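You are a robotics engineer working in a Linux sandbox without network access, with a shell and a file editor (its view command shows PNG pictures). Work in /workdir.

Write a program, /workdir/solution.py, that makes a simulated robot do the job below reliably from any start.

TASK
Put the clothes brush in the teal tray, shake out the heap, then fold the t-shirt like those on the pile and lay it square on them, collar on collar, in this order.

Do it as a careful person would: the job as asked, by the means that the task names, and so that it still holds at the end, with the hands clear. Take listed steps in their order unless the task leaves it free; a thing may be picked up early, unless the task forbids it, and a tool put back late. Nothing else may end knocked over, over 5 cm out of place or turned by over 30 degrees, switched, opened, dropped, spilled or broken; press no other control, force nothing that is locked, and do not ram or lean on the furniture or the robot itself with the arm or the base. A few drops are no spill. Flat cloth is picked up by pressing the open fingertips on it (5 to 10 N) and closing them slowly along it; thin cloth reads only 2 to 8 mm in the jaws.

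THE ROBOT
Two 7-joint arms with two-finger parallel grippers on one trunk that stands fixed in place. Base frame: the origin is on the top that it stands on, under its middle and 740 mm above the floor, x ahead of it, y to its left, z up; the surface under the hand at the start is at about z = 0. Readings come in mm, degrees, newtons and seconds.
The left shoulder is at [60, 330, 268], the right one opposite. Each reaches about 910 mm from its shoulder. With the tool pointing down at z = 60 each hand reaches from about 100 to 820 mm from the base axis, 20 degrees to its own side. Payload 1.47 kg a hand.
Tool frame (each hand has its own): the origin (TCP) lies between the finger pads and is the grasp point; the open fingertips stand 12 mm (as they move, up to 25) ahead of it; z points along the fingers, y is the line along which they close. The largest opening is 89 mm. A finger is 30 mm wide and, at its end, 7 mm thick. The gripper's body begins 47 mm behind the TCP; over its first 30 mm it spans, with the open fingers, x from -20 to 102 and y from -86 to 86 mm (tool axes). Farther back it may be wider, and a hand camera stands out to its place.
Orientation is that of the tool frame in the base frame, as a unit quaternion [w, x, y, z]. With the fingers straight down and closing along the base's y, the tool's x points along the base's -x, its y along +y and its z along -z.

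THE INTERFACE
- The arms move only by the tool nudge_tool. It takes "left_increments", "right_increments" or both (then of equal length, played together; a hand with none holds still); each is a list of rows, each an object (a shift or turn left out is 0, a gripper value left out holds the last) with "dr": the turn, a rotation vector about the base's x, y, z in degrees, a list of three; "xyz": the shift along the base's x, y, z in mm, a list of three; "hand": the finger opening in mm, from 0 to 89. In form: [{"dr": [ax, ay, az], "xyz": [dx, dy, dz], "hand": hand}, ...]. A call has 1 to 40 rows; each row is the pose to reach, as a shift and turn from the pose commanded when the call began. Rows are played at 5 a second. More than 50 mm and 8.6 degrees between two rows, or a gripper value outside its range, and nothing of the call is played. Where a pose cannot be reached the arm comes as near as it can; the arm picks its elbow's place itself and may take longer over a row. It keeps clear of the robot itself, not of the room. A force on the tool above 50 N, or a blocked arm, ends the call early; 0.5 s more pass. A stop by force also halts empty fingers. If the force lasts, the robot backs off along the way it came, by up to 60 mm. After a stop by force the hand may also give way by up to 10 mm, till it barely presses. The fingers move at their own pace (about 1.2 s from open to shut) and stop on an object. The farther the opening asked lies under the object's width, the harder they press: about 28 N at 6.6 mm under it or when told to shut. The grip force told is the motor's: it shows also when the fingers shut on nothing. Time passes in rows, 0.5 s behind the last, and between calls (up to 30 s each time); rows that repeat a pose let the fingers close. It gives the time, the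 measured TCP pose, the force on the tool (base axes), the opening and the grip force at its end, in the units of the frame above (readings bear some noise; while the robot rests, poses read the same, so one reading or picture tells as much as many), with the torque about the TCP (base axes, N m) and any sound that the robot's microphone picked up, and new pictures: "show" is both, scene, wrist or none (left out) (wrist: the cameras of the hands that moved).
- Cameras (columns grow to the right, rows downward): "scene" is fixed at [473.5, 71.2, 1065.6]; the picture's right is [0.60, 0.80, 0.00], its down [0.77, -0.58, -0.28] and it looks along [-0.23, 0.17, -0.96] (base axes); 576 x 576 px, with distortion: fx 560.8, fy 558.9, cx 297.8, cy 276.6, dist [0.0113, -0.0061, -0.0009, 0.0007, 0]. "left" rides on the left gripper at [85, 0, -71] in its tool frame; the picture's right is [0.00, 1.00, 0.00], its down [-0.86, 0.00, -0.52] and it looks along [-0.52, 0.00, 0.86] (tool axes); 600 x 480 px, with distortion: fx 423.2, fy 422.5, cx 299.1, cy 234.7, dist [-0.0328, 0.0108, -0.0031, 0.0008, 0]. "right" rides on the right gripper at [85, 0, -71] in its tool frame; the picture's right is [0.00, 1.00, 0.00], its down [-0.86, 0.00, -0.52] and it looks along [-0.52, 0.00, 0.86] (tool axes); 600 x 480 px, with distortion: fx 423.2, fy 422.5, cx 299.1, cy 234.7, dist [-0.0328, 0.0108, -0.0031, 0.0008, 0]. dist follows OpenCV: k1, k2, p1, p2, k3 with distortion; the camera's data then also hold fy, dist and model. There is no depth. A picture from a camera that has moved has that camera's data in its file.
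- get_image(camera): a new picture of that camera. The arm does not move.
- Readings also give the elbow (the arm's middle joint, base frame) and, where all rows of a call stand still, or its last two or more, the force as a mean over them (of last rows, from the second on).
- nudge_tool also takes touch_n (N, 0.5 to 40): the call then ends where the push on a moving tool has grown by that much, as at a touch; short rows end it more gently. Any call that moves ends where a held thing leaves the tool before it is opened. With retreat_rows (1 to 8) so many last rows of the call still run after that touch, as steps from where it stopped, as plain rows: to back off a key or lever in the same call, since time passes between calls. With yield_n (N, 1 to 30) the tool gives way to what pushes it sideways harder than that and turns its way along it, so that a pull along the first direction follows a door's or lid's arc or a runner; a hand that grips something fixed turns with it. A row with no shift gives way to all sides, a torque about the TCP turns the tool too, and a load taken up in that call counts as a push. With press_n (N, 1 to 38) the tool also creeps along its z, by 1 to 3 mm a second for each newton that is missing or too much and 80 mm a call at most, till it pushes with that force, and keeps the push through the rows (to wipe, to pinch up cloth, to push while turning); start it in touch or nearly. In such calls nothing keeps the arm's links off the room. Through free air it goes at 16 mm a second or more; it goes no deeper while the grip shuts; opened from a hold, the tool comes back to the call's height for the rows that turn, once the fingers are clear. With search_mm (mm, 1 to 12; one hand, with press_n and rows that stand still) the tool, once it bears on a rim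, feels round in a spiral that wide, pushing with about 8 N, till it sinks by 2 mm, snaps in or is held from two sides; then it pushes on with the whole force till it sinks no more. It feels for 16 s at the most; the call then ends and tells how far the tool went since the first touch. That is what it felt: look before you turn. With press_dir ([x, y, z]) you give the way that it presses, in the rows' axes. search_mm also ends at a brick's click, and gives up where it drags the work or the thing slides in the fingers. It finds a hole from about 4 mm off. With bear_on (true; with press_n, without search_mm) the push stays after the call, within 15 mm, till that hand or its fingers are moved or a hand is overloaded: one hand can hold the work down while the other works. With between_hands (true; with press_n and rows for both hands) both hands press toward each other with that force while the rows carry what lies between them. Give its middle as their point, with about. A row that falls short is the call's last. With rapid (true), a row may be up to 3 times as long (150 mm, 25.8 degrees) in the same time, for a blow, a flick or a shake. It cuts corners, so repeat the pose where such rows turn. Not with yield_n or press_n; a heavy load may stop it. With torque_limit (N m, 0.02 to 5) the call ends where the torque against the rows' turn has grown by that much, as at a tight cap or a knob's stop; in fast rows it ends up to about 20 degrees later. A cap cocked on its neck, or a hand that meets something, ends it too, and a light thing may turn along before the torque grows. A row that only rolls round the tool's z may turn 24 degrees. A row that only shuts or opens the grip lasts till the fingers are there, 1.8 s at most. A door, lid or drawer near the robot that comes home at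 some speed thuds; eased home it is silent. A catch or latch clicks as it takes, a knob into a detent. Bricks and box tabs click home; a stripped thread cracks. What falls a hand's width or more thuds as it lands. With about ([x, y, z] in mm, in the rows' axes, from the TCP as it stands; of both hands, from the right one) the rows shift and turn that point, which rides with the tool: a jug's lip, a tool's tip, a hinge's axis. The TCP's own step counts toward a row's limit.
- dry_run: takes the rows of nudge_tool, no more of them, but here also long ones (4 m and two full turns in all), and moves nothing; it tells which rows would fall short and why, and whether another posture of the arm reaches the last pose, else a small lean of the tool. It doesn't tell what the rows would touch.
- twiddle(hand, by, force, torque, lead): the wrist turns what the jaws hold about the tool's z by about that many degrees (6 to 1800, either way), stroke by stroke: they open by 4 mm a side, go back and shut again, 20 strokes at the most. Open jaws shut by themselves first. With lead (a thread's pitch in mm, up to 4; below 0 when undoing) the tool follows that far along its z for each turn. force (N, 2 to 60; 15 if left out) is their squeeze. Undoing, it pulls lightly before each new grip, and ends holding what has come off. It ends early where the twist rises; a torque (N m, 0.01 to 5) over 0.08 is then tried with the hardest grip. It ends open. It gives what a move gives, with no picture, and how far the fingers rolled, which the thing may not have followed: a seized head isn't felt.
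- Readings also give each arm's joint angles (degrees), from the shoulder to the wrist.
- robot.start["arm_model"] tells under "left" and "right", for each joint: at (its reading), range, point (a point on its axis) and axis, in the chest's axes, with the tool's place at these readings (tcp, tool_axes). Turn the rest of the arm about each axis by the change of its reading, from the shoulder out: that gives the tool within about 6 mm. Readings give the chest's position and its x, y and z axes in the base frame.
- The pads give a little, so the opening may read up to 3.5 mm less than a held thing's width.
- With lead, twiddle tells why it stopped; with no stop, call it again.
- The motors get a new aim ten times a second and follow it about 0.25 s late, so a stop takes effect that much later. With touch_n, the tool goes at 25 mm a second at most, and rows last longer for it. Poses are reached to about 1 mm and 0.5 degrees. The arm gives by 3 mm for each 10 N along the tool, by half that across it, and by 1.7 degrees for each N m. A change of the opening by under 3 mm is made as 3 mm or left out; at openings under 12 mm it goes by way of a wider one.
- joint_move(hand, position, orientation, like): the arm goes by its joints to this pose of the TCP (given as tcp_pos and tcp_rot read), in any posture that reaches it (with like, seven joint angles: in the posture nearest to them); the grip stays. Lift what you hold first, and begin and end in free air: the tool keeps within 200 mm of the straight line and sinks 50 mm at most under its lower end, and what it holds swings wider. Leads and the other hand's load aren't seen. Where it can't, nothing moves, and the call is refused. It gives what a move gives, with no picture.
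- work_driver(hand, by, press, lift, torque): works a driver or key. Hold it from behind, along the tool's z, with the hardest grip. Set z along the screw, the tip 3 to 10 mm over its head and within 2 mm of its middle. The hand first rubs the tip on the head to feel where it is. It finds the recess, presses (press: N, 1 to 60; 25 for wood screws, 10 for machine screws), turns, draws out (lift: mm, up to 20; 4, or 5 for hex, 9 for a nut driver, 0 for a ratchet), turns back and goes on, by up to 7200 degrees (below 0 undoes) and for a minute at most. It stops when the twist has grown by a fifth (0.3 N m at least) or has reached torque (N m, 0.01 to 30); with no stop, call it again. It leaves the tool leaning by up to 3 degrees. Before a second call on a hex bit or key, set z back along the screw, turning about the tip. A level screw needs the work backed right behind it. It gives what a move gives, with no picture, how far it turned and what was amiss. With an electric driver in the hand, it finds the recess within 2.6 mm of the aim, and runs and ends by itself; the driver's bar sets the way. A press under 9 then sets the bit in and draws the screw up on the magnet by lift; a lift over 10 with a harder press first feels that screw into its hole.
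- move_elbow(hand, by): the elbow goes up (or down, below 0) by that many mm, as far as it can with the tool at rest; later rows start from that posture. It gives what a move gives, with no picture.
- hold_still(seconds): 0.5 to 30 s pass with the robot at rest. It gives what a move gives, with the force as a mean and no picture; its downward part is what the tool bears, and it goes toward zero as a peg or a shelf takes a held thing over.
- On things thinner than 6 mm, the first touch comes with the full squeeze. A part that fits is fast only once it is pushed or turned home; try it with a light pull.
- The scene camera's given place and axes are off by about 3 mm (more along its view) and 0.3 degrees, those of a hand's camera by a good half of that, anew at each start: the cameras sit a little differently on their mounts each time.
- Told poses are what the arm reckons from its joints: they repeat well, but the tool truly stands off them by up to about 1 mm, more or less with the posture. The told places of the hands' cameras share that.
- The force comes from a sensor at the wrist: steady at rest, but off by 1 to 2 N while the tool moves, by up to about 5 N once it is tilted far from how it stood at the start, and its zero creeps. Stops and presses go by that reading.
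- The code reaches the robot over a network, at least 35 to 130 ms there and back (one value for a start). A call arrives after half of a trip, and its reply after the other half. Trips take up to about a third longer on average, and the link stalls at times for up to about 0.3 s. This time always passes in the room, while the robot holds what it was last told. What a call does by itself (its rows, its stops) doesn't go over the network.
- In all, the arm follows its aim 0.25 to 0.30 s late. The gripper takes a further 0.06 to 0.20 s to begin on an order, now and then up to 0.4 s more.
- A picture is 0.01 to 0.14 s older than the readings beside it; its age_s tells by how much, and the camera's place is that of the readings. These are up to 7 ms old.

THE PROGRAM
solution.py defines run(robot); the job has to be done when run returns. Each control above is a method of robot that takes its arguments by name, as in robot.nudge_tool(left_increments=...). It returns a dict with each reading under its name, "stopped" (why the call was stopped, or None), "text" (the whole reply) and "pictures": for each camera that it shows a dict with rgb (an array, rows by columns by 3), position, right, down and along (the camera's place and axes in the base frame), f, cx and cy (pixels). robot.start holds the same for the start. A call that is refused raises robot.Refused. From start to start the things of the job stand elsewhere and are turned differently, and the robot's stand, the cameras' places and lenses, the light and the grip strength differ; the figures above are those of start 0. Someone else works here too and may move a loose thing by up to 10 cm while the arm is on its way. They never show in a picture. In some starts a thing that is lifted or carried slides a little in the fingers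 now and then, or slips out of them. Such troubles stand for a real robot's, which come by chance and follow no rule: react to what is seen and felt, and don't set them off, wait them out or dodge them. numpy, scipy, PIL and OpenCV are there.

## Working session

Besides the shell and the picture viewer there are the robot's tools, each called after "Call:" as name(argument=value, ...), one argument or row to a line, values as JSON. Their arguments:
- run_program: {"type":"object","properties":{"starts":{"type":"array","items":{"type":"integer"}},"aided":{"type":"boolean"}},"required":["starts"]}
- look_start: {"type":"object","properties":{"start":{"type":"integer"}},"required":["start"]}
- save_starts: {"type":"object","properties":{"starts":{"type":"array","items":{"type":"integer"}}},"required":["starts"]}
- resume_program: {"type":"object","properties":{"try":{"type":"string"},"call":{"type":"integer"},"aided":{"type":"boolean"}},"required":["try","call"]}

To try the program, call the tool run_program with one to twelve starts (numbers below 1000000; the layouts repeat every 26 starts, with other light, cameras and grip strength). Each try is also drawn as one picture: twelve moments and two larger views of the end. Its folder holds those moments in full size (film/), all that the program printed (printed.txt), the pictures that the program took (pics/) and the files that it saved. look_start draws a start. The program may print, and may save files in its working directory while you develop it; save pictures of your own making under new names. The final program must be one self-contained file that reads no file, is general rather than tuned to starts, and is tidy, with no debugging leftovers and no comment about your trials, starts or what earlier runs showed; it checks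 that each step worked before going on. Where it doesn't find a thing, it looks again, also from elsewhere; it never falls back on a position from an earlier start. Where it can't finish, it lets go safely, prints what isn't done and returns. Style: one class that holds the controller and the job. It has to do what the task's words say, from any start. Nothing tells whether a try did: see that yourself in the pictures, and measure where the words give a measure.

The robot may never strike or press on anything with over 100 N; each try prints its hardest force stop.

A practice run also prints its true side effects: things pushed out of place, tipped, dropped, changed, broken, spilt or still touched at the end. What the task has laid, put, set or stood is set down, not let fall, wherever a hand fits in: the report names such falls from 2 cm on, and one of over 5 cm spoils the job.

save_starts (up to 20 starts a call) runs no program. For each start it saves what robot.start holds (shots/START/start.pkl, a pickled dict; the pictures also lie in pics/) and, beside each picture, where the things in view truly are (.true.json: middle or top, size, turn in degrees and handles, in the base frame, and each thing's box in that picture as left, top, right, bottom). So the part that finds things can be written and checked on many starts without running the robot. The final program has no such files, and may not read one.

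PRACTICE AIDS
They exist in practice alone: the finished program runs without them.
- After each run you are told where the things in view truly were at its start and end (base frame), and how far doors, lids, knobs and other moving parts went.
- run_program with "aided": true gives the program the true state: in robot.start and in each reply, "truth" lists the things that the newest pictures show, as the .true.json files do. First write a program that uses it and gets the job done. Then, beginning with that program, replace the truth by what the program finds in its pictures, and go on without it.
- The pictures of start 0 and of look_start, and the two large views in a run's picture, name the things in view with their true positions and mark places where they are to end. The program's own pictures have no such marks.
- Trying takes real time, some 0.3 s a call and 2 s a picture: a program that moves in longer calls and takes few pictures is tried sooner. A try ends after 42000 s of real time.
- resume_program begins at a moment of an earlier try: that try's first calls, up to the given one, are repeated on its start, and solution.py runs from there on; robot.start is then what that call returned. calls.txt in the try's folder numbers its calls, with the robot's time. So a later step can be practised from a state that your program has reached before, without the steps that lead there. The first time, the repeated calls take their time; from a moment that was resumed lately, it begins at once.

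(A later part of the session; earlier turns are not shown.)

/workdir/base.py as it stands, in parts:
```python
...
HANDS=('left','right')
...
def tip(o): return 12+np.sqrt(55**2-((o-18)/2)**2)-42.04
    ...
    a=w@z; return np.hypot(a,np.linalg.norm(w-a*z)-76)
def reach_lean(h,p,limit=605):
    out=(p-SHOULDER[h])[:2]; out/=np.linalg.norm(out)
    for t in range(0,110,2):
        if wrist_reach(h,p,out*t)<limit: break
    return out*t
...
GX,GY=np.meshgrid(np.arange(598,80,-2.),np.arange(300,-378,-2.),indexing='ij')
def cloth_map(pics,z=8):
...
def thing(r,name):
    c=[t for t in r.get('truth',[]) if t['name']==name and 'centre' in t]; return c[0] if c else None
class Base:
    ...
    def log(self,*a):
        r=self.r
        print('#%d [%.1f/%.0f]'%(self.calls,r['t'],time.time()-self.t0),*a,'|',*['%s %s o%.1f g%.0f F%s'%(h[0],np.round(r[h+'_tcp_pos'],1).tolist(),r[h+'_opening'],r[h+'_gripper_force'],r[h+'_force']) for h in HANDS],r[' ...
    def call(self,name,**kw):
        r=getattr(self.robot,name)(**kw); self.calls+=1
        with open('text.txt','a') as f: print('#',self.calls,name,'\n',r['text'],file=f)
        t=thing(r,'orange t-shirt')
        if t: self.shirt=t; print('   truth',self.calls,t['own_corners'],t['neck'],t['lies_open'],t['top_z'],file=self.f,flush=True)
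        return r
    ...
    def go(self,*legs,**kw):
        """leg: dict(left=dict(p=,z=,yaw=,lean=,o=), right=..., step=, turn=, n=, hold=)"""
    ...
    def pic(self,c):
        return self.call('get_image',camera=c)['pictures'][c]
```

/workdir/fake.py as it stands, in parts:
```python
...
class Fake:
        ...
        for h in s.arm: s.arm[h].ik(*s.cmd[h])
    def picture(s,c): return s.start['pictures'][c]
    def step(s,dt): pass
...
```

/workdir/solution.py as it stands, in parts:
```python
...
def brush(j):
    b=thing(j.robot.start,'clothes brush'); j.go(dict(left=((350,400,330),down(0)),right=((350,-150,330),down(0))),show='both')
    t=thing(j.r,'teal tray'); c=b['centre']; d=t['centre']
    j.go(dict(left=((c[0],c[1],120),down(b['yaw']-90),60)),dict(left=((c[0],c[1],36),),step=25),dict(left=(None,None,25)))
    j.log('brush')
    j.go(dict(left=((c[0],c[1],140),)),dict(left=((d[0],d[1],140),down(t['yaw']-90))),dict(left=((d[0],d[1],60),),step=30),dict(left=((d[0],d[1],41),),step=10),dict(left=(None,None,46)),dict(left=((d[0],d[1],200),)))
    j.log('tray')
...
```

```bash
cd /workdir; sed -i 's/limit=605/limit=615/' base.py; cat > exp.py <<'E'
YAW={'left':-90,'right':-270}
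def unit(v): v=np.array(v,float); return v/np.linalg.norm(v)
def yaw_for(h,d):
    y=np.degrees(np.arctan2(d[1],d[0]))-90; c={'left':-125,'right':-235}[h]
    return (y-c+90)%180-90+c
def brush(j):
    b=thing(j.robot.start,'clothes brush')
    j.go(dict(left=dict(p=(420,520,450),yaw=-180),right=dict(p=(420,-150,420),yaw=-270),step=100),rapid=True,show='both')
    t=thing(j.r,'teal tray') or thing(j.robot.start,'teal tray'); c=b['centre']; d=t['centre']
    j.go(dict(left=dict(p=(c[0],c[1],150),yaw=b['yaw']-270,o=70),right=dict(p=(420,-150,360)),step=100),rapid=True,show='wrist')
    b=thing(j.r,'clothes brush') or b; c=b['centre']
    j.go(dict(left=dict(p=(c[0],c[1],110),yaw=b['yaw']-270)),dict(left=dict(z=36),step=25),dict(left=dict(o=25)))
    j.log('brush')
    j.go(dict(left=dict(z=150)),dict(left=dict(p=(d[0],d[1],150),yaw=t['yaw']-270)),dict(left=dict(z=60),step=30),dict(left=dict(z=41),step=10),dict(left=dict(o=46)),dict(left=dict(z=200)))
    j.log('tray')
def pinch(j,grips,press,o=45):
    """grips: hand -> (point, closing direction)"""
    j.go({**{h:dict(p=(*p,130),yaw=yaw_for(h,d),o=o) for h,(p,d) in grips.items()},'step':90},{**{h:dict(z=60) for h in grips},'step':36},{**{h:dict(z=tip(o)+4) for h in grips},'step':16},{**{h:dict(z=tip(o)+1) for h in grips}},rapid=True,show='wrist'); j.log('down')
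    if press:
        j.go(*[{h:dict(o=v) for h in grips} for v in (None,None,None,o-9,o-18,o-27,0)],press_n=7,show='wrist')
    else:
        z={h:j.aim[h][2]+np.clip(0.3*(j.r[h+'_force'][2]-5),-2,6) for h in grips}
        j.go({h:dict(z=z[h]) for h in grips},{h:dict(o=0) for h in grips},show='wrist')
    j.log('closed')
def tail(j,h,sgn):
    m=cloth_map([j.r['pictures'][h]])
    s=np.where(m,sgn*GY,-1e4); i=np.unravel_index(s.argmax(),s.shape); p=np.array([GX[i],GY[i]])
    near=m&(np.hypot(GX-p[0],GY-p[1])<50); d=unit(np.array([GX[near].mean(),GY[near].mean()])-p)
    j.log('tail',p,d.round(2)); return p,d
def look(j):
    j.go(dict(left=dict(p=(370,260,520),yaw=-90,o=89),right=dict(p=(370,-300,520),yaw=-270,o=89),step=100),rapid=True,show='both'); j.log('look')
def spread(j,d,z,x=400):
    def at(d,x=x,z=z): return dict(left=dict(p=(x,-30+d/2,z),yaw=-90),right=dict(p=(x,-30-d/2,z),yaw=-270))
    j.go({**{h:dict(z=max(j.aim[h][2],150)) for h in HANDS},'step':45},{**at(d-10),'step':70},rapid=True); j.log('up',d)
    f0=j.r['right_force'][1]-j.r['left_force'][1]
    for k in range(8):
        d+=25
        if d>680: d-=25; break
        j.go(at(d)); f=(j.r['right_force'][1]-j.r['left_force'][1]-f0)/2; j.log('stretch',round(d),round(f,1))
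        if f>2.5: break
    d-=10
    j.go({**at(d,x+70,z+20),'n':1},{**at(d,x-50,z-20),'n':1,'step':140,'hold':1},{**at(d,x+70,z+20),'step':140,'hold':1},{**at(d,x-50,z-20),'step':140,'hold':1},{**at(d,x-100,z),'hold':3},rapid=True,show='both'); j.log('shaken')
    return d,at
def lay(j,d,at,L):
    j.go(at(d,270,L+20),at(d,420,L*0.6),at(d,540,130),{**at(d,585,32),'step':35},{h:dict(o=50) for h in HANDS},{h:dict(z=130) for h in HANDS}); j.log('laid')
def run(robot):
    import traceback
    j=Base(robot)
    try: job(j)
    except Exception: traceback.print_exc(file=j.f); j.f.flush(); print('exception')
def job(j):
    S=[0,2,3,7,1,11,5,9,4,13,6,10]; k=S.index(int(os.getcwd().split('start')[-1])); k=(k+k//4*0)
    across=(k+k//4)%2; press=(k//2+k//4)%2; edge=k>=8; j.log('across',across,'press',press,'edge',edge)
    brush(j); look(j); sh=j.shirt; c=sh['centre']
    if edge:
        p,d=tail(j,'left',1); pinch(j,{'right':(p+15*d,d)},press)
    else:
        z=85 if k<4 else 70
        j.go(dict(right=dict(p=(c[0],c[1],200),o=50),left=dict(p=(370,330,420))),dict(right=dict(z=z),step=30),dict(right=dict(o=0)),show='wrist'); j.log('grab')
        if j.r['right_opening']<1.5:
            j.go(dict(right=dict(o=50)),dict(right=dict(z=z-25)),dict(right=dict(o=0)),show='wrist'); j.log('grab2')
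    for h,o,s in (('right','left',-1),('left','right',1)):
        L=520 if s<0 else 620
        j.go({h:dict(z=max(j.aim[h][2],200)),o:dict(o=89)},{h:dict(p=(390,-s*60,L+60)),o:dict(p=(370,-s*430,400),yaw=YAW[o]),'step':70},*[{h:dict(z=L+60+dz),'step':140,'hold':0} for dz in (-90,0,-90,0)],{h:{},'hold':2},rapid=True,show='both'); j.log('hang')
        j.go({h:dict(p=(390,-s*130-30,L))},{h:dict(p=(390,s*80-30,L*0.6),yaw=YAW[h])},{h:dict(p=(390,s*300-30,L*0.35)),o:dict(p=(370,-s*230-30,420))},show='both'); j.log('tail laid')
        p,d=tail(j,o,-s); span=np.linalg.norm(np.r_[p+15*d,20]-j.aim[h][:3])
        pinch(j,{o:(p+15*d,np.array([-d[1],d[0]]) if across else d)},press)
        if s<0:
            j.go({o:dict(z=200),h:dict(o=60)}); j.log('swap')
    d,at=spread(j,span,520); lay(j,d,at,380); look(j)
    for rnd in range(2):
        C=np.array(j.shirt['own_corners'])[:,:2]; N=np.array(j.shirt['neck'])[:2]; ctr=np.array(j.shirt['centre'])[:2]
        a,b=sorted(C[2:],key=lambda p:-p[1]); n=unit([-(a-b)[1],(a-b)[0]]); n=n*np.sign(n@(ctr-(a+b)/2))
        if rnd==0: pts=[q+unit(ctr-q)*15 for q in (a,b)]
        else: pts=[N+(q-N)*0.55+n*8 for q in (a,b)]
        j.log('targets',np.round(pts).tolist())
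        if np.linalg.norm(pts[0]-pts[1])<150 or min(p[0] for p in pts)<130: return
        pinch(j,{h:(p,n) for h,p in zip(HANDS,pts)},press)
        d,at=spread(j,np.linalg.norm(pts[0]-pts[1]),560); lay(j,d,at,470); look(j)
E
cat base.py exp.py > solution.py
cat > tf.py <<'E'
import sys,os,runpy; sys.path.insert(0,'/workdir')
from fake import Fake
n=int(sys.argv[1]); d=f'/workdir/tmp/fake_start{n}'; os.makedirs(d,exist_ok=True); os.chdir(d)
f=Fake(n); 
for t in f.start['truth']:
    if t['name']=='orange t-shirt': t['own_corners']=[[150,140,0],[150,-200,0],[520,230,0],[520,-280,0]]; t['neck']=[590,-30,0]; t['centre']=[400,-30,0]
runpy.run_path('/workdir/solution.py')['run'](f); print(open('log.txt').read()[-int(sys.argv[2]):]); print('robot time',f.t)
E
python3 tf.py 2 300;  python3 tf.py 10 300
```

```text
exception
(n,int(np.ceil(np.linalg.norm(d[:3])/l.get('step',48))),int(np.ceil(np.hypot(abs(d[3])+0.35*np.hypot(*d[4:])*(abs(d[3])>5),np.hypot(*d[4:]))/l.get('turn',20 if kw.get('rapid') else 8))))
            ~~~^^^^^^^^^^^^^^^^^^^^^^^^^^^^^^^^^^^^^^^^^^^^^^^^^
ValueError: cannot convert float NaN to integer

robot time 27.29189189189185
exception
(n,int(np.ceil(np.linalg.norm(d[:3])/l.get('step',48))),int(np.ceil(np.hypot(abs(d[3])+0.35*np.hypot(*d[4:])*(abs(d[3])>5),np.hypot(*d[4:]))/l.get('turn',20 if kw.get('rapid') else 8))))
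            ~~~^^^^^^^^^^^^^^^^^^^^^^^^^^^^^^^^^^^^^^^^^^^^^^^^^
ValueError: cannot convert float NaN to integer

robot time 14.491891891891877/workdir/solution.py:120: RuntimeWarning: Mean of empty slice.
  near=m&(np.hypot(GX-p[0],GY-p[1])<50); d=unit(np.array([GX[near].mean(),GY[near].mean()])-p)
numpy/_core/_methods.py:144: RuntimeWarning: invalid value encountered in scalar divide
  ret = ret.dtype.type(ret / rcount)
/workdir/solution.py:120: RuntimeWarning: Mean of empty slice.
  near=m&(np.hypot(GX-p[0],GY-p[1])<50); d=unit(np.array([GX[near].mean(),GY[near].mean()])-p)
numpy/_core/_methods.py:144: RuntimeWarning: invalid value encountered in scalar divide
  ret = ret.dtype.type(ret / rcount)
```

```bash
cd /workdir; sed -i "s/def picture(s,c): return s.start\['pictures'\]\[c\]/def picture(s,c): return s.start['pictures']['scene']/" fake.py; python3 tf.py 2 3000 | cut -c1-150;  python3 tf.py 10 300 | cut -c1-150
```

```text
.3] o45.0 g0 F[0.0, 0.0, 0.0] 
   truth 42 [[150, 140, 0], [150, -200, 0], [520, 230, 0], [520, -280, 0]] [590, -30, 0] 0.16 113.0
#42 [97.0/1] closed | l [543.5, 113.0, 22.8] o3.5 g0 F[0.0, 0.0, 0.0] r [543.5, -167.5, 22.8] o3.5 g0 F[0.0, 0.0, 0.0] 
   truth 43 [[150, 140, 0], [150, -200, 0], [520, 230, 0], [520, -280, 0]] [590, -30, 0] 0.16 113.0
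#43 [99.6/1] up 280.5 | l [399.9, 105.3, 559.8] o3.5 g0 F[0.0, 0.0, 0.0] r [399.9, -165.3, 559.8] o3.5 g0 F[0.0, 0.0, 0.0] 
   truth 44 [[150, 140, 0], [150, -200, 0], [520, 230, 0], [520, -280, 0]] [590, -30, 0] 0.16 113.0
#44 [100.4/1] stretch 306 0.0 | l [400.0, 122.7, 560.0] o3.5 g0 F[0.0, 0.0, 0.0] r [400.0, -182.7, 560.0] o3.5 g0 F[0.0, 0.0, 0.0] 
   truth 45 [[150, 140, 0], [150, -200, 0], [520, 230, 0], [520, -280, 0]] [590, -30, 0] 0.16 113.0
#45 [101.2/1] stretch 330 0.0 | l [400.0, 135.3, 560.0] o3.5 g0 F[0.0, 0.0, 0.0] r [400.0, -195.3, 560.0] o3.5 g0 F[0.0, 0.0, 0.0] 
   truth 46 [[150, 140, 0], [150, -200, 0], [520, 230, 0], [520, -280, 0]] [590, -30, 0] 0.16 113.0
#46 [102.0/1] stretch 356 0.0 | l [400.0, 147.8, 560.0] o3.5 g0 F[0.0, 0.0, 0.0] r [400.0, -207.8, 560.0] o3.5 g0 F[0.0, 0.0, 0.0] 
   truth 47 [[150, 140, 0], [150, -200, 0], [520, 230, 0], [520, -280, 0]] [590, -30, 0] 0.16 113.0
#47 [102.8/1] stretch 380 0.0 | l [400.0, 160.3, 560.0] o3.5 g0 F[0.0, 0.0, 0.0] r [400.0, -220.3, 560.0] o3.5 g0 F[0.0, 0.0, 0.0] 
   truth 48 [[150, 140, 0], [150, -200, 0], [520, 230, 0], [520, -280, 0]] [590, -30, 0] 0.16 113.0
#48 [103.6/1] stretch 406 0.0 | l [400.0, 172.8, 560.0] o3.5 g0 F[0.0, 0.0, 0.0] r [400.0, -232.8, 560.0] o3.5 g0 F[0.0, 0.0, 0.0] 
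   truth 49 [[150, 140, 0], [150, -200, 0], [520, 230, 0], [520, -280, 0]] [590, -30, 0] 0.16 113.0
#49 [104.4/1] stretch 430 0.0 | l [400.0, 185.3, 560.0] o3.5 g0 F[0.0, 0.0, 0.0] r [400.0, -245.3, 560.0] o3.5 g0 F[0.0, 0.0, 0.0] 
   truth 50 [[150, 140, 0], [150, -200, 0], [520, 230, 0], [520, -280, 0]] [590, -30, 0] 0.16 113.0
#50 [105.2/1] stretch 456 0.0 | l [400.0, 197.8, 560.0] o3.5 g0 F[0.0, 0.0, 0.0] r [400.0, -257.8, 560.0] o3.5 g0 F[0.0, 0.0, 0.0] 
   truth 51 [[150, 140, 0], [150, -200, 0], [520, 230, 0], [520, -280, 0]] [590, -30, 0] 0.16 113.0
#51 [106.0/1] stretch 480 0.0 | l [400.0, 210.3, 560.0] o3.5 g0 F[0.0, 0.0, 0.0] r [400.0, -270.3, 560.0] o3.5 g0 F[0.0, 0.0, 0.0] 
   truth 52 [[150, 140, 0], [150, -200, 0], [520, 230, 0], [520, -280, 0]] [590, -30, 0] 0.16 113.0
#52 [109.2/1] shaken | l [300.0, 205.3, 560.0] o3.5 g0 F[0.0, 0.0, 0.0] r [300.0, -265.3, 560.0] o3.5 g0 F[0.0, 0.0, 0.0] 
   truth 53 [[150, 140, 0], [150, -200, 0], [520, 230, 0], [520, -280, 0]] [590, -30, 0] 0.16 113.0
#53 [114.9/1] laid | l [585.0, 205.3, 130.0] o50.0 g0 F[0.0, 0.0, 0.0] r [585.0, -265.3, 130.0] o50.0 g0 F[0.0, 0.0, 0.0] 
   truth 54 [[150, 140, 0], [150, -200, 0], [520, 230, 0], [520, -280, 0]] [590, -30, 0] 0.16 113.0
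#54 [116.5/1] look | l [370.0, 260.0, 519.8] o89.0 g0 F[0.0, 0.0, 0.0] r [370.0, -300.0, 519.8] o89.0 g0 F[0.0, 0.0, 0.0] 

robot time 116.5216216216221
50.0 g0 F[0.0, 0.0, 0.0] r [585.0, -265.3, 130.0] o50.0 g0 F[0.0, 0.0, 0.0] 
   truth 55 [[150, 140, 0], [150, -200, 0], [520, 230, 0], [520, -280, 0]] [590, -30, 0] 0.16 113.0
#55 [127.9/1] look | l [370.0, 260.0, 519.8] o89.0 g0 F[0.0, 0.0, 0.0] r [370.0, -300.0, 519.8] o89.0 g0 F[0.0, 0.0, 0.0] 

robot time 127.94594594594645
```

Call:
run_program(
  starts=[0,2,3,7,1,11,5,9,4,13,6,10],
  aided=true,
)

```text
start 0: the program ran to its end; ended at 124 s after 41 calls; force stops 0; side effects: none; picture: runs/005_start0/film.png
truly, at the start (base frame, mm): clothes brush middle [487.0, 251.0, 15.0], turned 73.0 degrees; teal tray top [361.0, 646.0, 4.0], turned 85.0 degrees; orange t-shirt middle [438.0, 11.0, 37.0], its own corners (two of the hem, then the upper outer ends) [[521.0, 2.0, 2.0], [430.0, -15.0, 2.0], [420.0, 113.0, 1.0], [495.0, -63.0, 1.0]], the middle of its top edge [342.0, 75.0, 2.0], 17% lying open; folded orange t-shirt middle [374.0, 460.0, 40.0], turned 91.0 degrees; folded orange t-shirt middle [377.0, 456.0, 19.0], turned 88.0 degrees; shirt board middle [377.0, 458.0, 5.0], turned 90.0 degrees; teal tray middle [361.0, 646.0, 10.0], turned 85.0 degrees; yellow duster middle [118.0, 658.0, 22.0], its own corners [[-4.0, 639.0, 21.0], [58.0, 664.0, 0.0], [226.0, 642.0, 2.0], [251.0, 664.0, 25.0]], 20% lying open
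truly, at the end (base frame, mm): clothes brush middle [524.0, 205.0, 15.0], turned 23.0 degrees; teal tray top [361.0, 646.0, 4.0], turned 85.0 degrees; orange t-shirt middle [508.0, 11.0, 14.0], its own corners (two of the hem, then the upper outer ends) [[411.0, 147.0, 2.0], [307.0, 4.0, 12.0], [560.0, -205.0, 9.0], [504.0, 212.0, 32.0]], the middle of its top edge [547.0, -11.0, 23.0], 43% lying open

start 2: the program ran to its end; ended at 122 s after 42 calls; force stops 0; side effects: none; picture: runs/005_start2/film.png
truly, at the start (base frame, mm): clothes brush middle [510.0, 261.0, 15.0], turned 85.0 degrees; teal tray top [432.0, 641.0, 4.0], turned 110.0 degrees; orange t-shirt middle [441.0, 43.0, 38.0], its own corners (two of the hem, then the upper outer ends) [[417.0, 99.0, 4.0], [460.0, 57.0, 2.0], [427.0, -77.0, 1.0], [371.0, 48.0, 1.0]], the middle of its top edge [438.0, 18.0, 68.0], 16% lying open; folded orange t-shirt middle [392.0, 434.0, 40.0], turned 91.0 degrees; folded orange t-shirt middle [395.0, 430.0, 19.0], turned 89.0 degrees; shirt board middle [395.0, 433.0, 5.0], turned 90.0 degrees; teal tray middle [432.0, 641.0, 10.0], turned 110.0 degrees; yellow duster middle [118.0, 658.0, 22.0], its own corners [[-4.0, 639.0, 21.0], [58.0, 664.0, 0.0], [226.0, 642.0, 2.0], [251.0, 664.0, 25.0]], 20% lying open
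truly, at the end (base frame, mm): clothes brush middle [431.0, 641.0, 19.0], turned 110.0 degrees; teal tray top [432.0, 641.0, 4.0], turned 110.0 degrees; orange t-shirt middle [524.0, -9.0, 12.0], its own corners (two of the hem, then the upper outer ends) [[393.0, 151.0, 2.0], [388.0, -159.0, 4.0], [582.0, -191.0, 19.0], [574.0, 218.0, 8.0]], the middle of its top edge [632.0, -36.0, -21.0], 51% lying open

start 3: the program ran to its end; ended at 83 s after 22 calls; force stops 0; side effects: none; picture: runs/005_start3/film.png
truly, at the start (base frame, mm): clothes brush middle [479.0, 255.0, 15.0], turned 69.0 degrees; teal tray top [428.0, 647.0, 4.0], turned 85.0 degrees; orange t-shirt middle [432.0, 29.0, 37.0], its own corners (two of the hem, then the upper outer ends) [[349.0, 38.0, 2.0], [440.0, 55.0, 2.0], [450.0, -73.0, 1.0], [375.0, 103.0, 1.0]], the middle of its top edge [528.0, -35.0, 2.0], 17% lying open; folded orange t-shirt middle [348.0, 448.0, 40.0], turned 97.0 degrees; folded orange t-shirt middle [347.0, 440.0, 19.0], turned 94.0 degrees; shirt board middle [350.0, 447.0, 5.0], turned 96.0 degrees; teal tray middle [428.0, 647.0, 10.0], turned 85.0 degrees
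truly, at the end (base frame, mm): clothes brush middle [429.0, 647.0, 19.0], turned 85.0 degrees; teal tray top [428.0, 647.0, 4.0], turned 85.0 degrees; orange t-shirt middle [531.0, 14.0, 8.0], its own corners (two of the hem, then the upper outer ends) [[366.0, -161.0, 10.0], [590.0, -256.0, 2.0], [458.0, 1.0, 1.0], [397.0, 115.0, 17.0]], the middle of its top edge [588.0, 233.0, 2.0], 53% lying open

start 7: the program ran to its end; ended at 131 s after 39 calls; force stops 0; side effects: none; picture: runs/005_start7/film.png
truly, at the start (base frame, mm): clothes brush middle [484.0, 288.0, 15.0], turned 88.0 degrees; teal tray top [449.0, 650.0, 4.0], turned 88.0 degrees; orange t-shirt middle [429.0, -3.0, 38.0], its own corners (two of the hem, then the upper outer ends) [[453.0, -59.0, 4.0], [410.0, -17.0, 2.0], [443.0, 117.0, 1.0], [499.0, -8.0, 1.0]], the middle of its top edge [432.0, 22.0, 68.0], 16% lying open; folded orange t-shirt middle [345.0, 461.0, 40.0], turned 89.0 degrees; folded orange t-shirt middle [348.0, 459.0, 19.0], turned 87.0 degrees; shirt board middle [348.0, 460.0, 5.0], turned 88.0 degrees; teal tray middle [449.0, 650.0, 10.0], turned 88.0 degrees; yellow duster middle [118.0, 658.0, 22.0], its own corners [[-4.0, 639.0, 21.0], [58.0, 664.0, 0.0], [226.0, 642.0, 2.0], [251.0, 664.0, 25.0]], 20% lying open
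truly, at the end (base frame, mm): clothes brush middle [450.0, 650.0, 19.0], turned 88.0 degrees; teal tray top [449.0, 650.0, 4.0], turned 88.0 degrees; orange t-shirt middle [504.0, -100.0, 14.0], its own corners (two of the hem, then the upper outer ends) [[386.0, -187.0, 2.0], [337.0, -123.0, 7.0], [547.0, 139.0, 6.0], [467.0, -259.0, 4.0]], the middle of its top edge [554.0, -82.0, 29.0], 41% lying open

start 1: the program ran to its end; ended at 132 s after 41 calls; force stops 0; side effects: none; picture: runs/005_start1/film.png
truly, at the start (base frame, mm): clothes brush middle [443.0, 247.0, 15.0], turned 84.0 degrees; teal tray top [388.0, 643.0, 4.0], turned 72.0 degrees; orange t-shirt middle [438.0, 11.0, 37.0], its own corners (two of the hem, then the upper outer ends) [[521.0, 2.0, 2.0], [430.0, -15.0, 2.0], [420.0, 113.0, 1.0], [495.0, -63.0, 1.0]], the middle of its top edge [342.0, 75.0, 2.0], 17% lying open; folded orange t-shirt middle [425.0, 436.0, 40.0], turned 94.0 degrees; folded orange t-shirt middle [424.0, 430.0, 19.0], turned 92.0 degrees; shirt board middle [427.0, 435.0, 5.0], turned 93.0 degrees; teal tray middle [388.0, 643.0, 10.0], turned 72.0 degrees
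truly, at the end (base frame, mm): clothes brush middle [389.0, 641.0, 19.0], turned 71.0 degrees; teal tray top [388.0, 643.0, 4.0], turned 72.0 degrees; orange t-shirt middle [539.0, -19.0, 11.0], its own corners (two of the hem, then the upper outer ends) [[454.0, 203.0, 2.0], [390.0, -123.0, 9.0], [525.0, -279.0, 9.0], [475.0, 152.0, 1.0]], the middle of its top edge [534.0, -113.0, 2.0], 39% lying open

start 11: the program ran to its end; ended at 111 s after 29 calls; force stops 0; side effects: none; picture: runs/005_start11/film.png
truly, at the start (base frame, mm): clothes brush middle [462.0, 255.0, 15.0], turned 120.0 degrees; teal tray top [435.0, 645.0, 4.0], turned 90.0 degrees; orange t-shirt middle [441.0, 43.0, 38.0], its own corners (two of the hem, then the upper outer ends) [[417.0, 99.0, 4.0], [460.0, 57.0, 2.0], [427.0, -77.0, 1.0], [371.0, 48.0, 1.0]], the middle of its top edge [438.0, 18.0, 68.0], 16% lying open; folded orange t-shirt middle [411.0, 459.0, 40.0], turned 93.0 degrees; folded orange t-shirt middle [413.0, 455.0, 19.0], turned 90.0 degrees; shirt board middle [414.0, 458.0, 5.0], turned 91.0 degrees; teal tray middle [435.0, 645.0, 10.0], turned 90.0 degrees; yellow duster middle [118.0, 658.0, 22.0], its own corners [[-4.0, 639.0, 21.0], [58.0, 664.0, 0.0], [226.0, 642.0, 2.0], [251.0, 664.0, 25.0]], 20% lying open
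truly, at the end (base frame, mm): clothes brush middle [434.0, 645.0, 19.0], turned 90.0 degrees; teal tray top [435.0, 645.0, 4.0], turned 90.0 degrees; orange t-shirt middle [504.0, 23.0, 15.0], its own corners (two of the hem, then the upper outer ends) [[423.0, 175.0, 4.0], [480.0, 70.0, 20.0], [579.0, -143.0, 14.0], [615.0, 96.0, 12.0]], the middle of its top edge [541.0, -85.0, 2.0], 34% lying open

start 5: the program ran to its end; ended at 70 s after 22 calls; force stops 0; side effects: none; picture: runs/005_start5/film.png
truly, at the start (base frame, mm): clothes brush middle [532.0, 249.0, 15.0], turned 85.0 degrees; teal tray top [407.0, 647.0, 4.0], turned 61.0 degrees; orange t-shirt middle [432.0, 29.0, 37.0], its own corners (two of the hem, then the upper outer ends) [[349.0, 38.0, 2.0], [440.0, 55.0, 2.0], [450.0, -73.0, 1.0], [375.0, 103.0, 1.0]], the middle of its top edge [528.0, -35.0, 2.0], 17% lying open; folded orange t-shirt middle [400.0, 431.0, 40.0], turned 90.0 degrees; folded orange t-shirt middle [403.0, 428.0, 19.0], turned 88.0 degrees; shirt board middle [403.0, 430.0, 5.0], turned 89.0 degrees; teal tray middle [407.0, 647.0, 10.0], turned 61.0 degrees
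truly, at the end (base frame, mm): clothes brush middle [439.0, 280.0, 15.0], turned 84.0 degrees; teal tray top [407.0, 647.0, 4.0], turned 61.0 degrees; orange t-shirt middle [533.0, -12.0, 9.0], its own corners (two of the hem, then the upper outer ends) [[439.0, -210.0, 2.0], [577.0, -245.0, 2.0], [406.0, 17.0, 2.0], [402.0, 145.0, 5.0]], the middle of its top edge [587.0, 195.0, 11.0], 48% lying open

start 9: the program ran to its end; ended at 69 s after 22 calls; force stops 0; side effects: none; picture: runs/005_start9/film.png
truly, at the start (base frame, mm): clothes brush middle [504.0, 257.0, 15.0], turned 64.0 degrees; teal tray top [421.0, 638.0, 4.0], turned 88.0 degrees; orange t-shirt middle [429.0, -3.0, 38.0], its own corners (two of the hem, then the upper outer ends) [[453.0, -59.0, 4.0], [410.0, -17.0, 2.0], [443.0, 117.0, 1.0], [499.0, -8.0, 1.0]], the middle of its top edge [432.0, 22.0, 68.0], 16% lying open; yellow duster middle [118.0, 658.0, 22.0], its own corners [[-4.0, 639.0, 21.0], [58.0, 664.0, 0.0], [226.0, 642.0, 2.0], [251.0, 664.0, 25.0]], 20% lying open; teal tray middle [421.0, 638.0, 10.0], turned 88.0 degrees; folded orange t-shirt middle [372.0, 447.0, 40.0], turned 94.0 degrees
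truly, at the end (base frame, mm): clothes brush middle [422.0, 638.0, 19.0], turned 88.0 degrees; teal tray top [421.0, 638.0, 4.0], turned 88.0 degrees; orange t-shirt middle [537.0, -29.0, 10.0], its own corners (two of the hem, then the upper outer ends) [[433.0, 175.0, 2.0], [561.0, 241.0, 2.0], [427.0, -68.0, 1.0], [415.0, -179.0, 4.0]], the middle of its top edge [602.0, -254.0, 2.0], 46% lying open

start 4: the program ran to its end; ended at 119 s after 40 calls; force stops 0; side effects: none; picture: runs/005_start4/film.png
truly, at the start (base frame, mm): clothes brush middle [459.0, 255.0, 15.0], turned 103.0 degrees; teal tray top [418.0, 639.0, 4.0], turned 91.0 degrees; orange t-shirt middle [438.0, 11.0, 37.0], its own corners (two of the hem, then the upper outer ends) [[521.0, 2.0, 2.0], [430.0, -15.0, 2.0], [420.0, 113.0, 1.0], [495.0, -63.0, 1.0]], the middle of its top edge [342.0, 75.0, 2.0], 17% lying open; folded orange t-shirt middle [437.0, 444.0, 40.0], turned 94.0 degrees; folded orange t-shirt middle [436.0, 438.0, 19.0], turned 92.0 degrees; shirt board middle [439.0, 443.0, 5.0], turned 93.0 degrees; teal tray middle [418.0, 639.0, 10.0], turned 91.0 degrees; yellow duster middle [118.0, 658.0, 22.0], its own corners [[-4.0, 639.0, 21.0], [58.0, 664.0, 0.0], [226.0, 642.0, 2.0], [251.0, 664.0, 25.0]], 20% lying open
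truly, at the end (base frame, mm): clothes brush middle [418.0, 639.0, 19.0], turned 91.0 degrees; teal tray top [418.0, 639.0, 4.0], turned 91.0 degrees; orange t-shirt middle [534.0, -47.0, 13.0], its own corners (two of the hem, then the upper outer ends) [[383.0, 64.0, 2.0], [391.0, -231.0, 2.0], [588.0, -262.0, 9.0], [563.0, 216.0, 1.0]], the middle of its top edge [563.0, -38.0, 27.0], 47% lying open

start 13: the program ran to its end; ended at 3 s after 1 calls; force stops 0; side effects: none; picture: runs/005_start13/film.png
truly, at the start (base frame, mm): clothes brush middle [536.0, 264.0, 15.0], turned 69.0 degrees; teal tray top [435.0, 645.0, 4.0], turned 90.0 degrees; orange t-shirt middle [441.0, 43.0, 38.0], its own corners (two of the hem, then the upper outer ends) [[417.0, 99.0, 4.0], [460.0, 57.0, 2.0], [427.0, -77.0, 1.0], [371.0, 48.0, 1.0]], the middle of its top edge [438.0, 18.0, 68.0], 16% lying open; folded orange t-shirt middle [371.0, 456.0, 40.0], turned 96.0 degrees; folded orange t-shirt middle [370.0, 449.0, 19.0], turned 94.0 degrees; shirt board middle [373.0, 456.0, 5.0], turned 95.0 degrees
truly, at the end (base frame, mm): clothes brush middle [536.0, 264.0, 15.0], turned 69.0 degrees; teal tray top [435.0, 645.0, 4.0], turned 90.0 degrees; orange t-shirt middle [441.0, 43.0, 38.0], its own corners (two of the hem, then the upper outer ends) [[417.0, 99.0, 4.0], [460.0, 57.0, 2.0], [427.0, -77.0, 1.0], [371.0, 48.0, 1.0]], the middle of its top edge [438.0, 18.0, 68.0], 16% lying open; folded orange t-shirt middle [371.0, 456.0, 40.0], turned 96.0 degrees; folded orange t-shirt middle [370.0, 449.0, 19.0], turned 94.0 degrees
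exception

start 6: the program ran to its end; ended at 101 s after 30 calls; force stops 0; side effects: none; picture: runs/005_start6/film.png
truly, at the start (base frame, mm): clothes brush middle [532.0, 262.0, 15.0], turned 82.0 degrees; teal tray top [363.0, 636.0, 4.0], turned 91.0 degrees; orange t-shirt middle [432.0, 29.0, 37.0], its own corners (two of the hem, then the upper outer ends) [[349.0, 38.0, 2.0], [440.0, 55.0, 2.0], [450.0, -73.0, 1.0], [375.0, 103.0, 1.0]], the middle of its top edge [528.0, -35.0, 2.0], 17% lying open; folded orange t-shirt middle [378.0, 445.0, 40.0], turned 98.0 degrees; folded orange t-shirt middle [378.0, 436.0, 19.0], turned 95.0 degrees; shirt board middle [381.0, 444.0, 5.0], turned 97.0 degrees; teal tray middle [363.0, 636.0, 10.0], turned 91.0 degrees
truly, at the end (base frame, mm): clothes brush middle [363.0, 636.0, 19.0], turned 91.0 degrees; teal tray top [363.0, 636.0, 4.0], turned 91.0 degrees; orange t-shirt middle [540.0, -41.0, 15.0], its own corners (two of the hem, then the upper outer ends) [[546.0, 122.0, 7.0], [409.0, 149.0, 12.0], [565.0, 96.0, 10.0], [580.0, -155.0, 32.0]], the middle of its top edge [464.0, -118.0, 2.0], 35% lying open

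start 10: the program ran to its end; ended at 132 s after 40 calls; force stops 0; side effects: none; picture: runs/005_start10/film.png
truly, at the start (base frame, mm): clothes brush middle [463.0, 252.0, 15.0], turned 84.0 degrees; teal tray top [355.0, 632.0, 4.0], turned 89.0 degrees; orange t-shirt middle [429.0, -3.0, 38.0], its own corners (two of the hem, then the upper outer ends) [[453.0, -59.0, 4.0], [410.0, -17.0, 2.0], [443.0, 117.0, 1.0], [499.0, -8.0, 1.0]], the middle of its top edge [432.0, 22.0, 68.0], 16% lying open; folded orange t-shirt middle [390.0, 442.0, 40.0], turned 87.0 degrees; folded orange t-shirt middle [393.0, 441.0, 19.0], turned 85.0 degrees; shirt board middle [392.0, 440.0, 5.0], turned 86.0 degrees; teal tray middle [355.0, 632.0, 10.0], turned 89.0 degrees
truly, at the end (base frame, mm): clothes brush middle [354.0, 633.0, 19.0], turned 89.0 degrees; teal tray top [355.0, 632.0, 4.0], turned 89.0 degrees; orange t-shirt middle [558.0, 35.0, 15.0], its own corners (two of the hem, then the upper outer ends) [[459.0, 169.0, 1.0], [417.0, -20.0, 2.0], [590.0, -242.0, 2.0], [527.0, 163.0, 1.0]], the middle of its top edge [552.0, -16.0, 12.0], 34% lying open
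```

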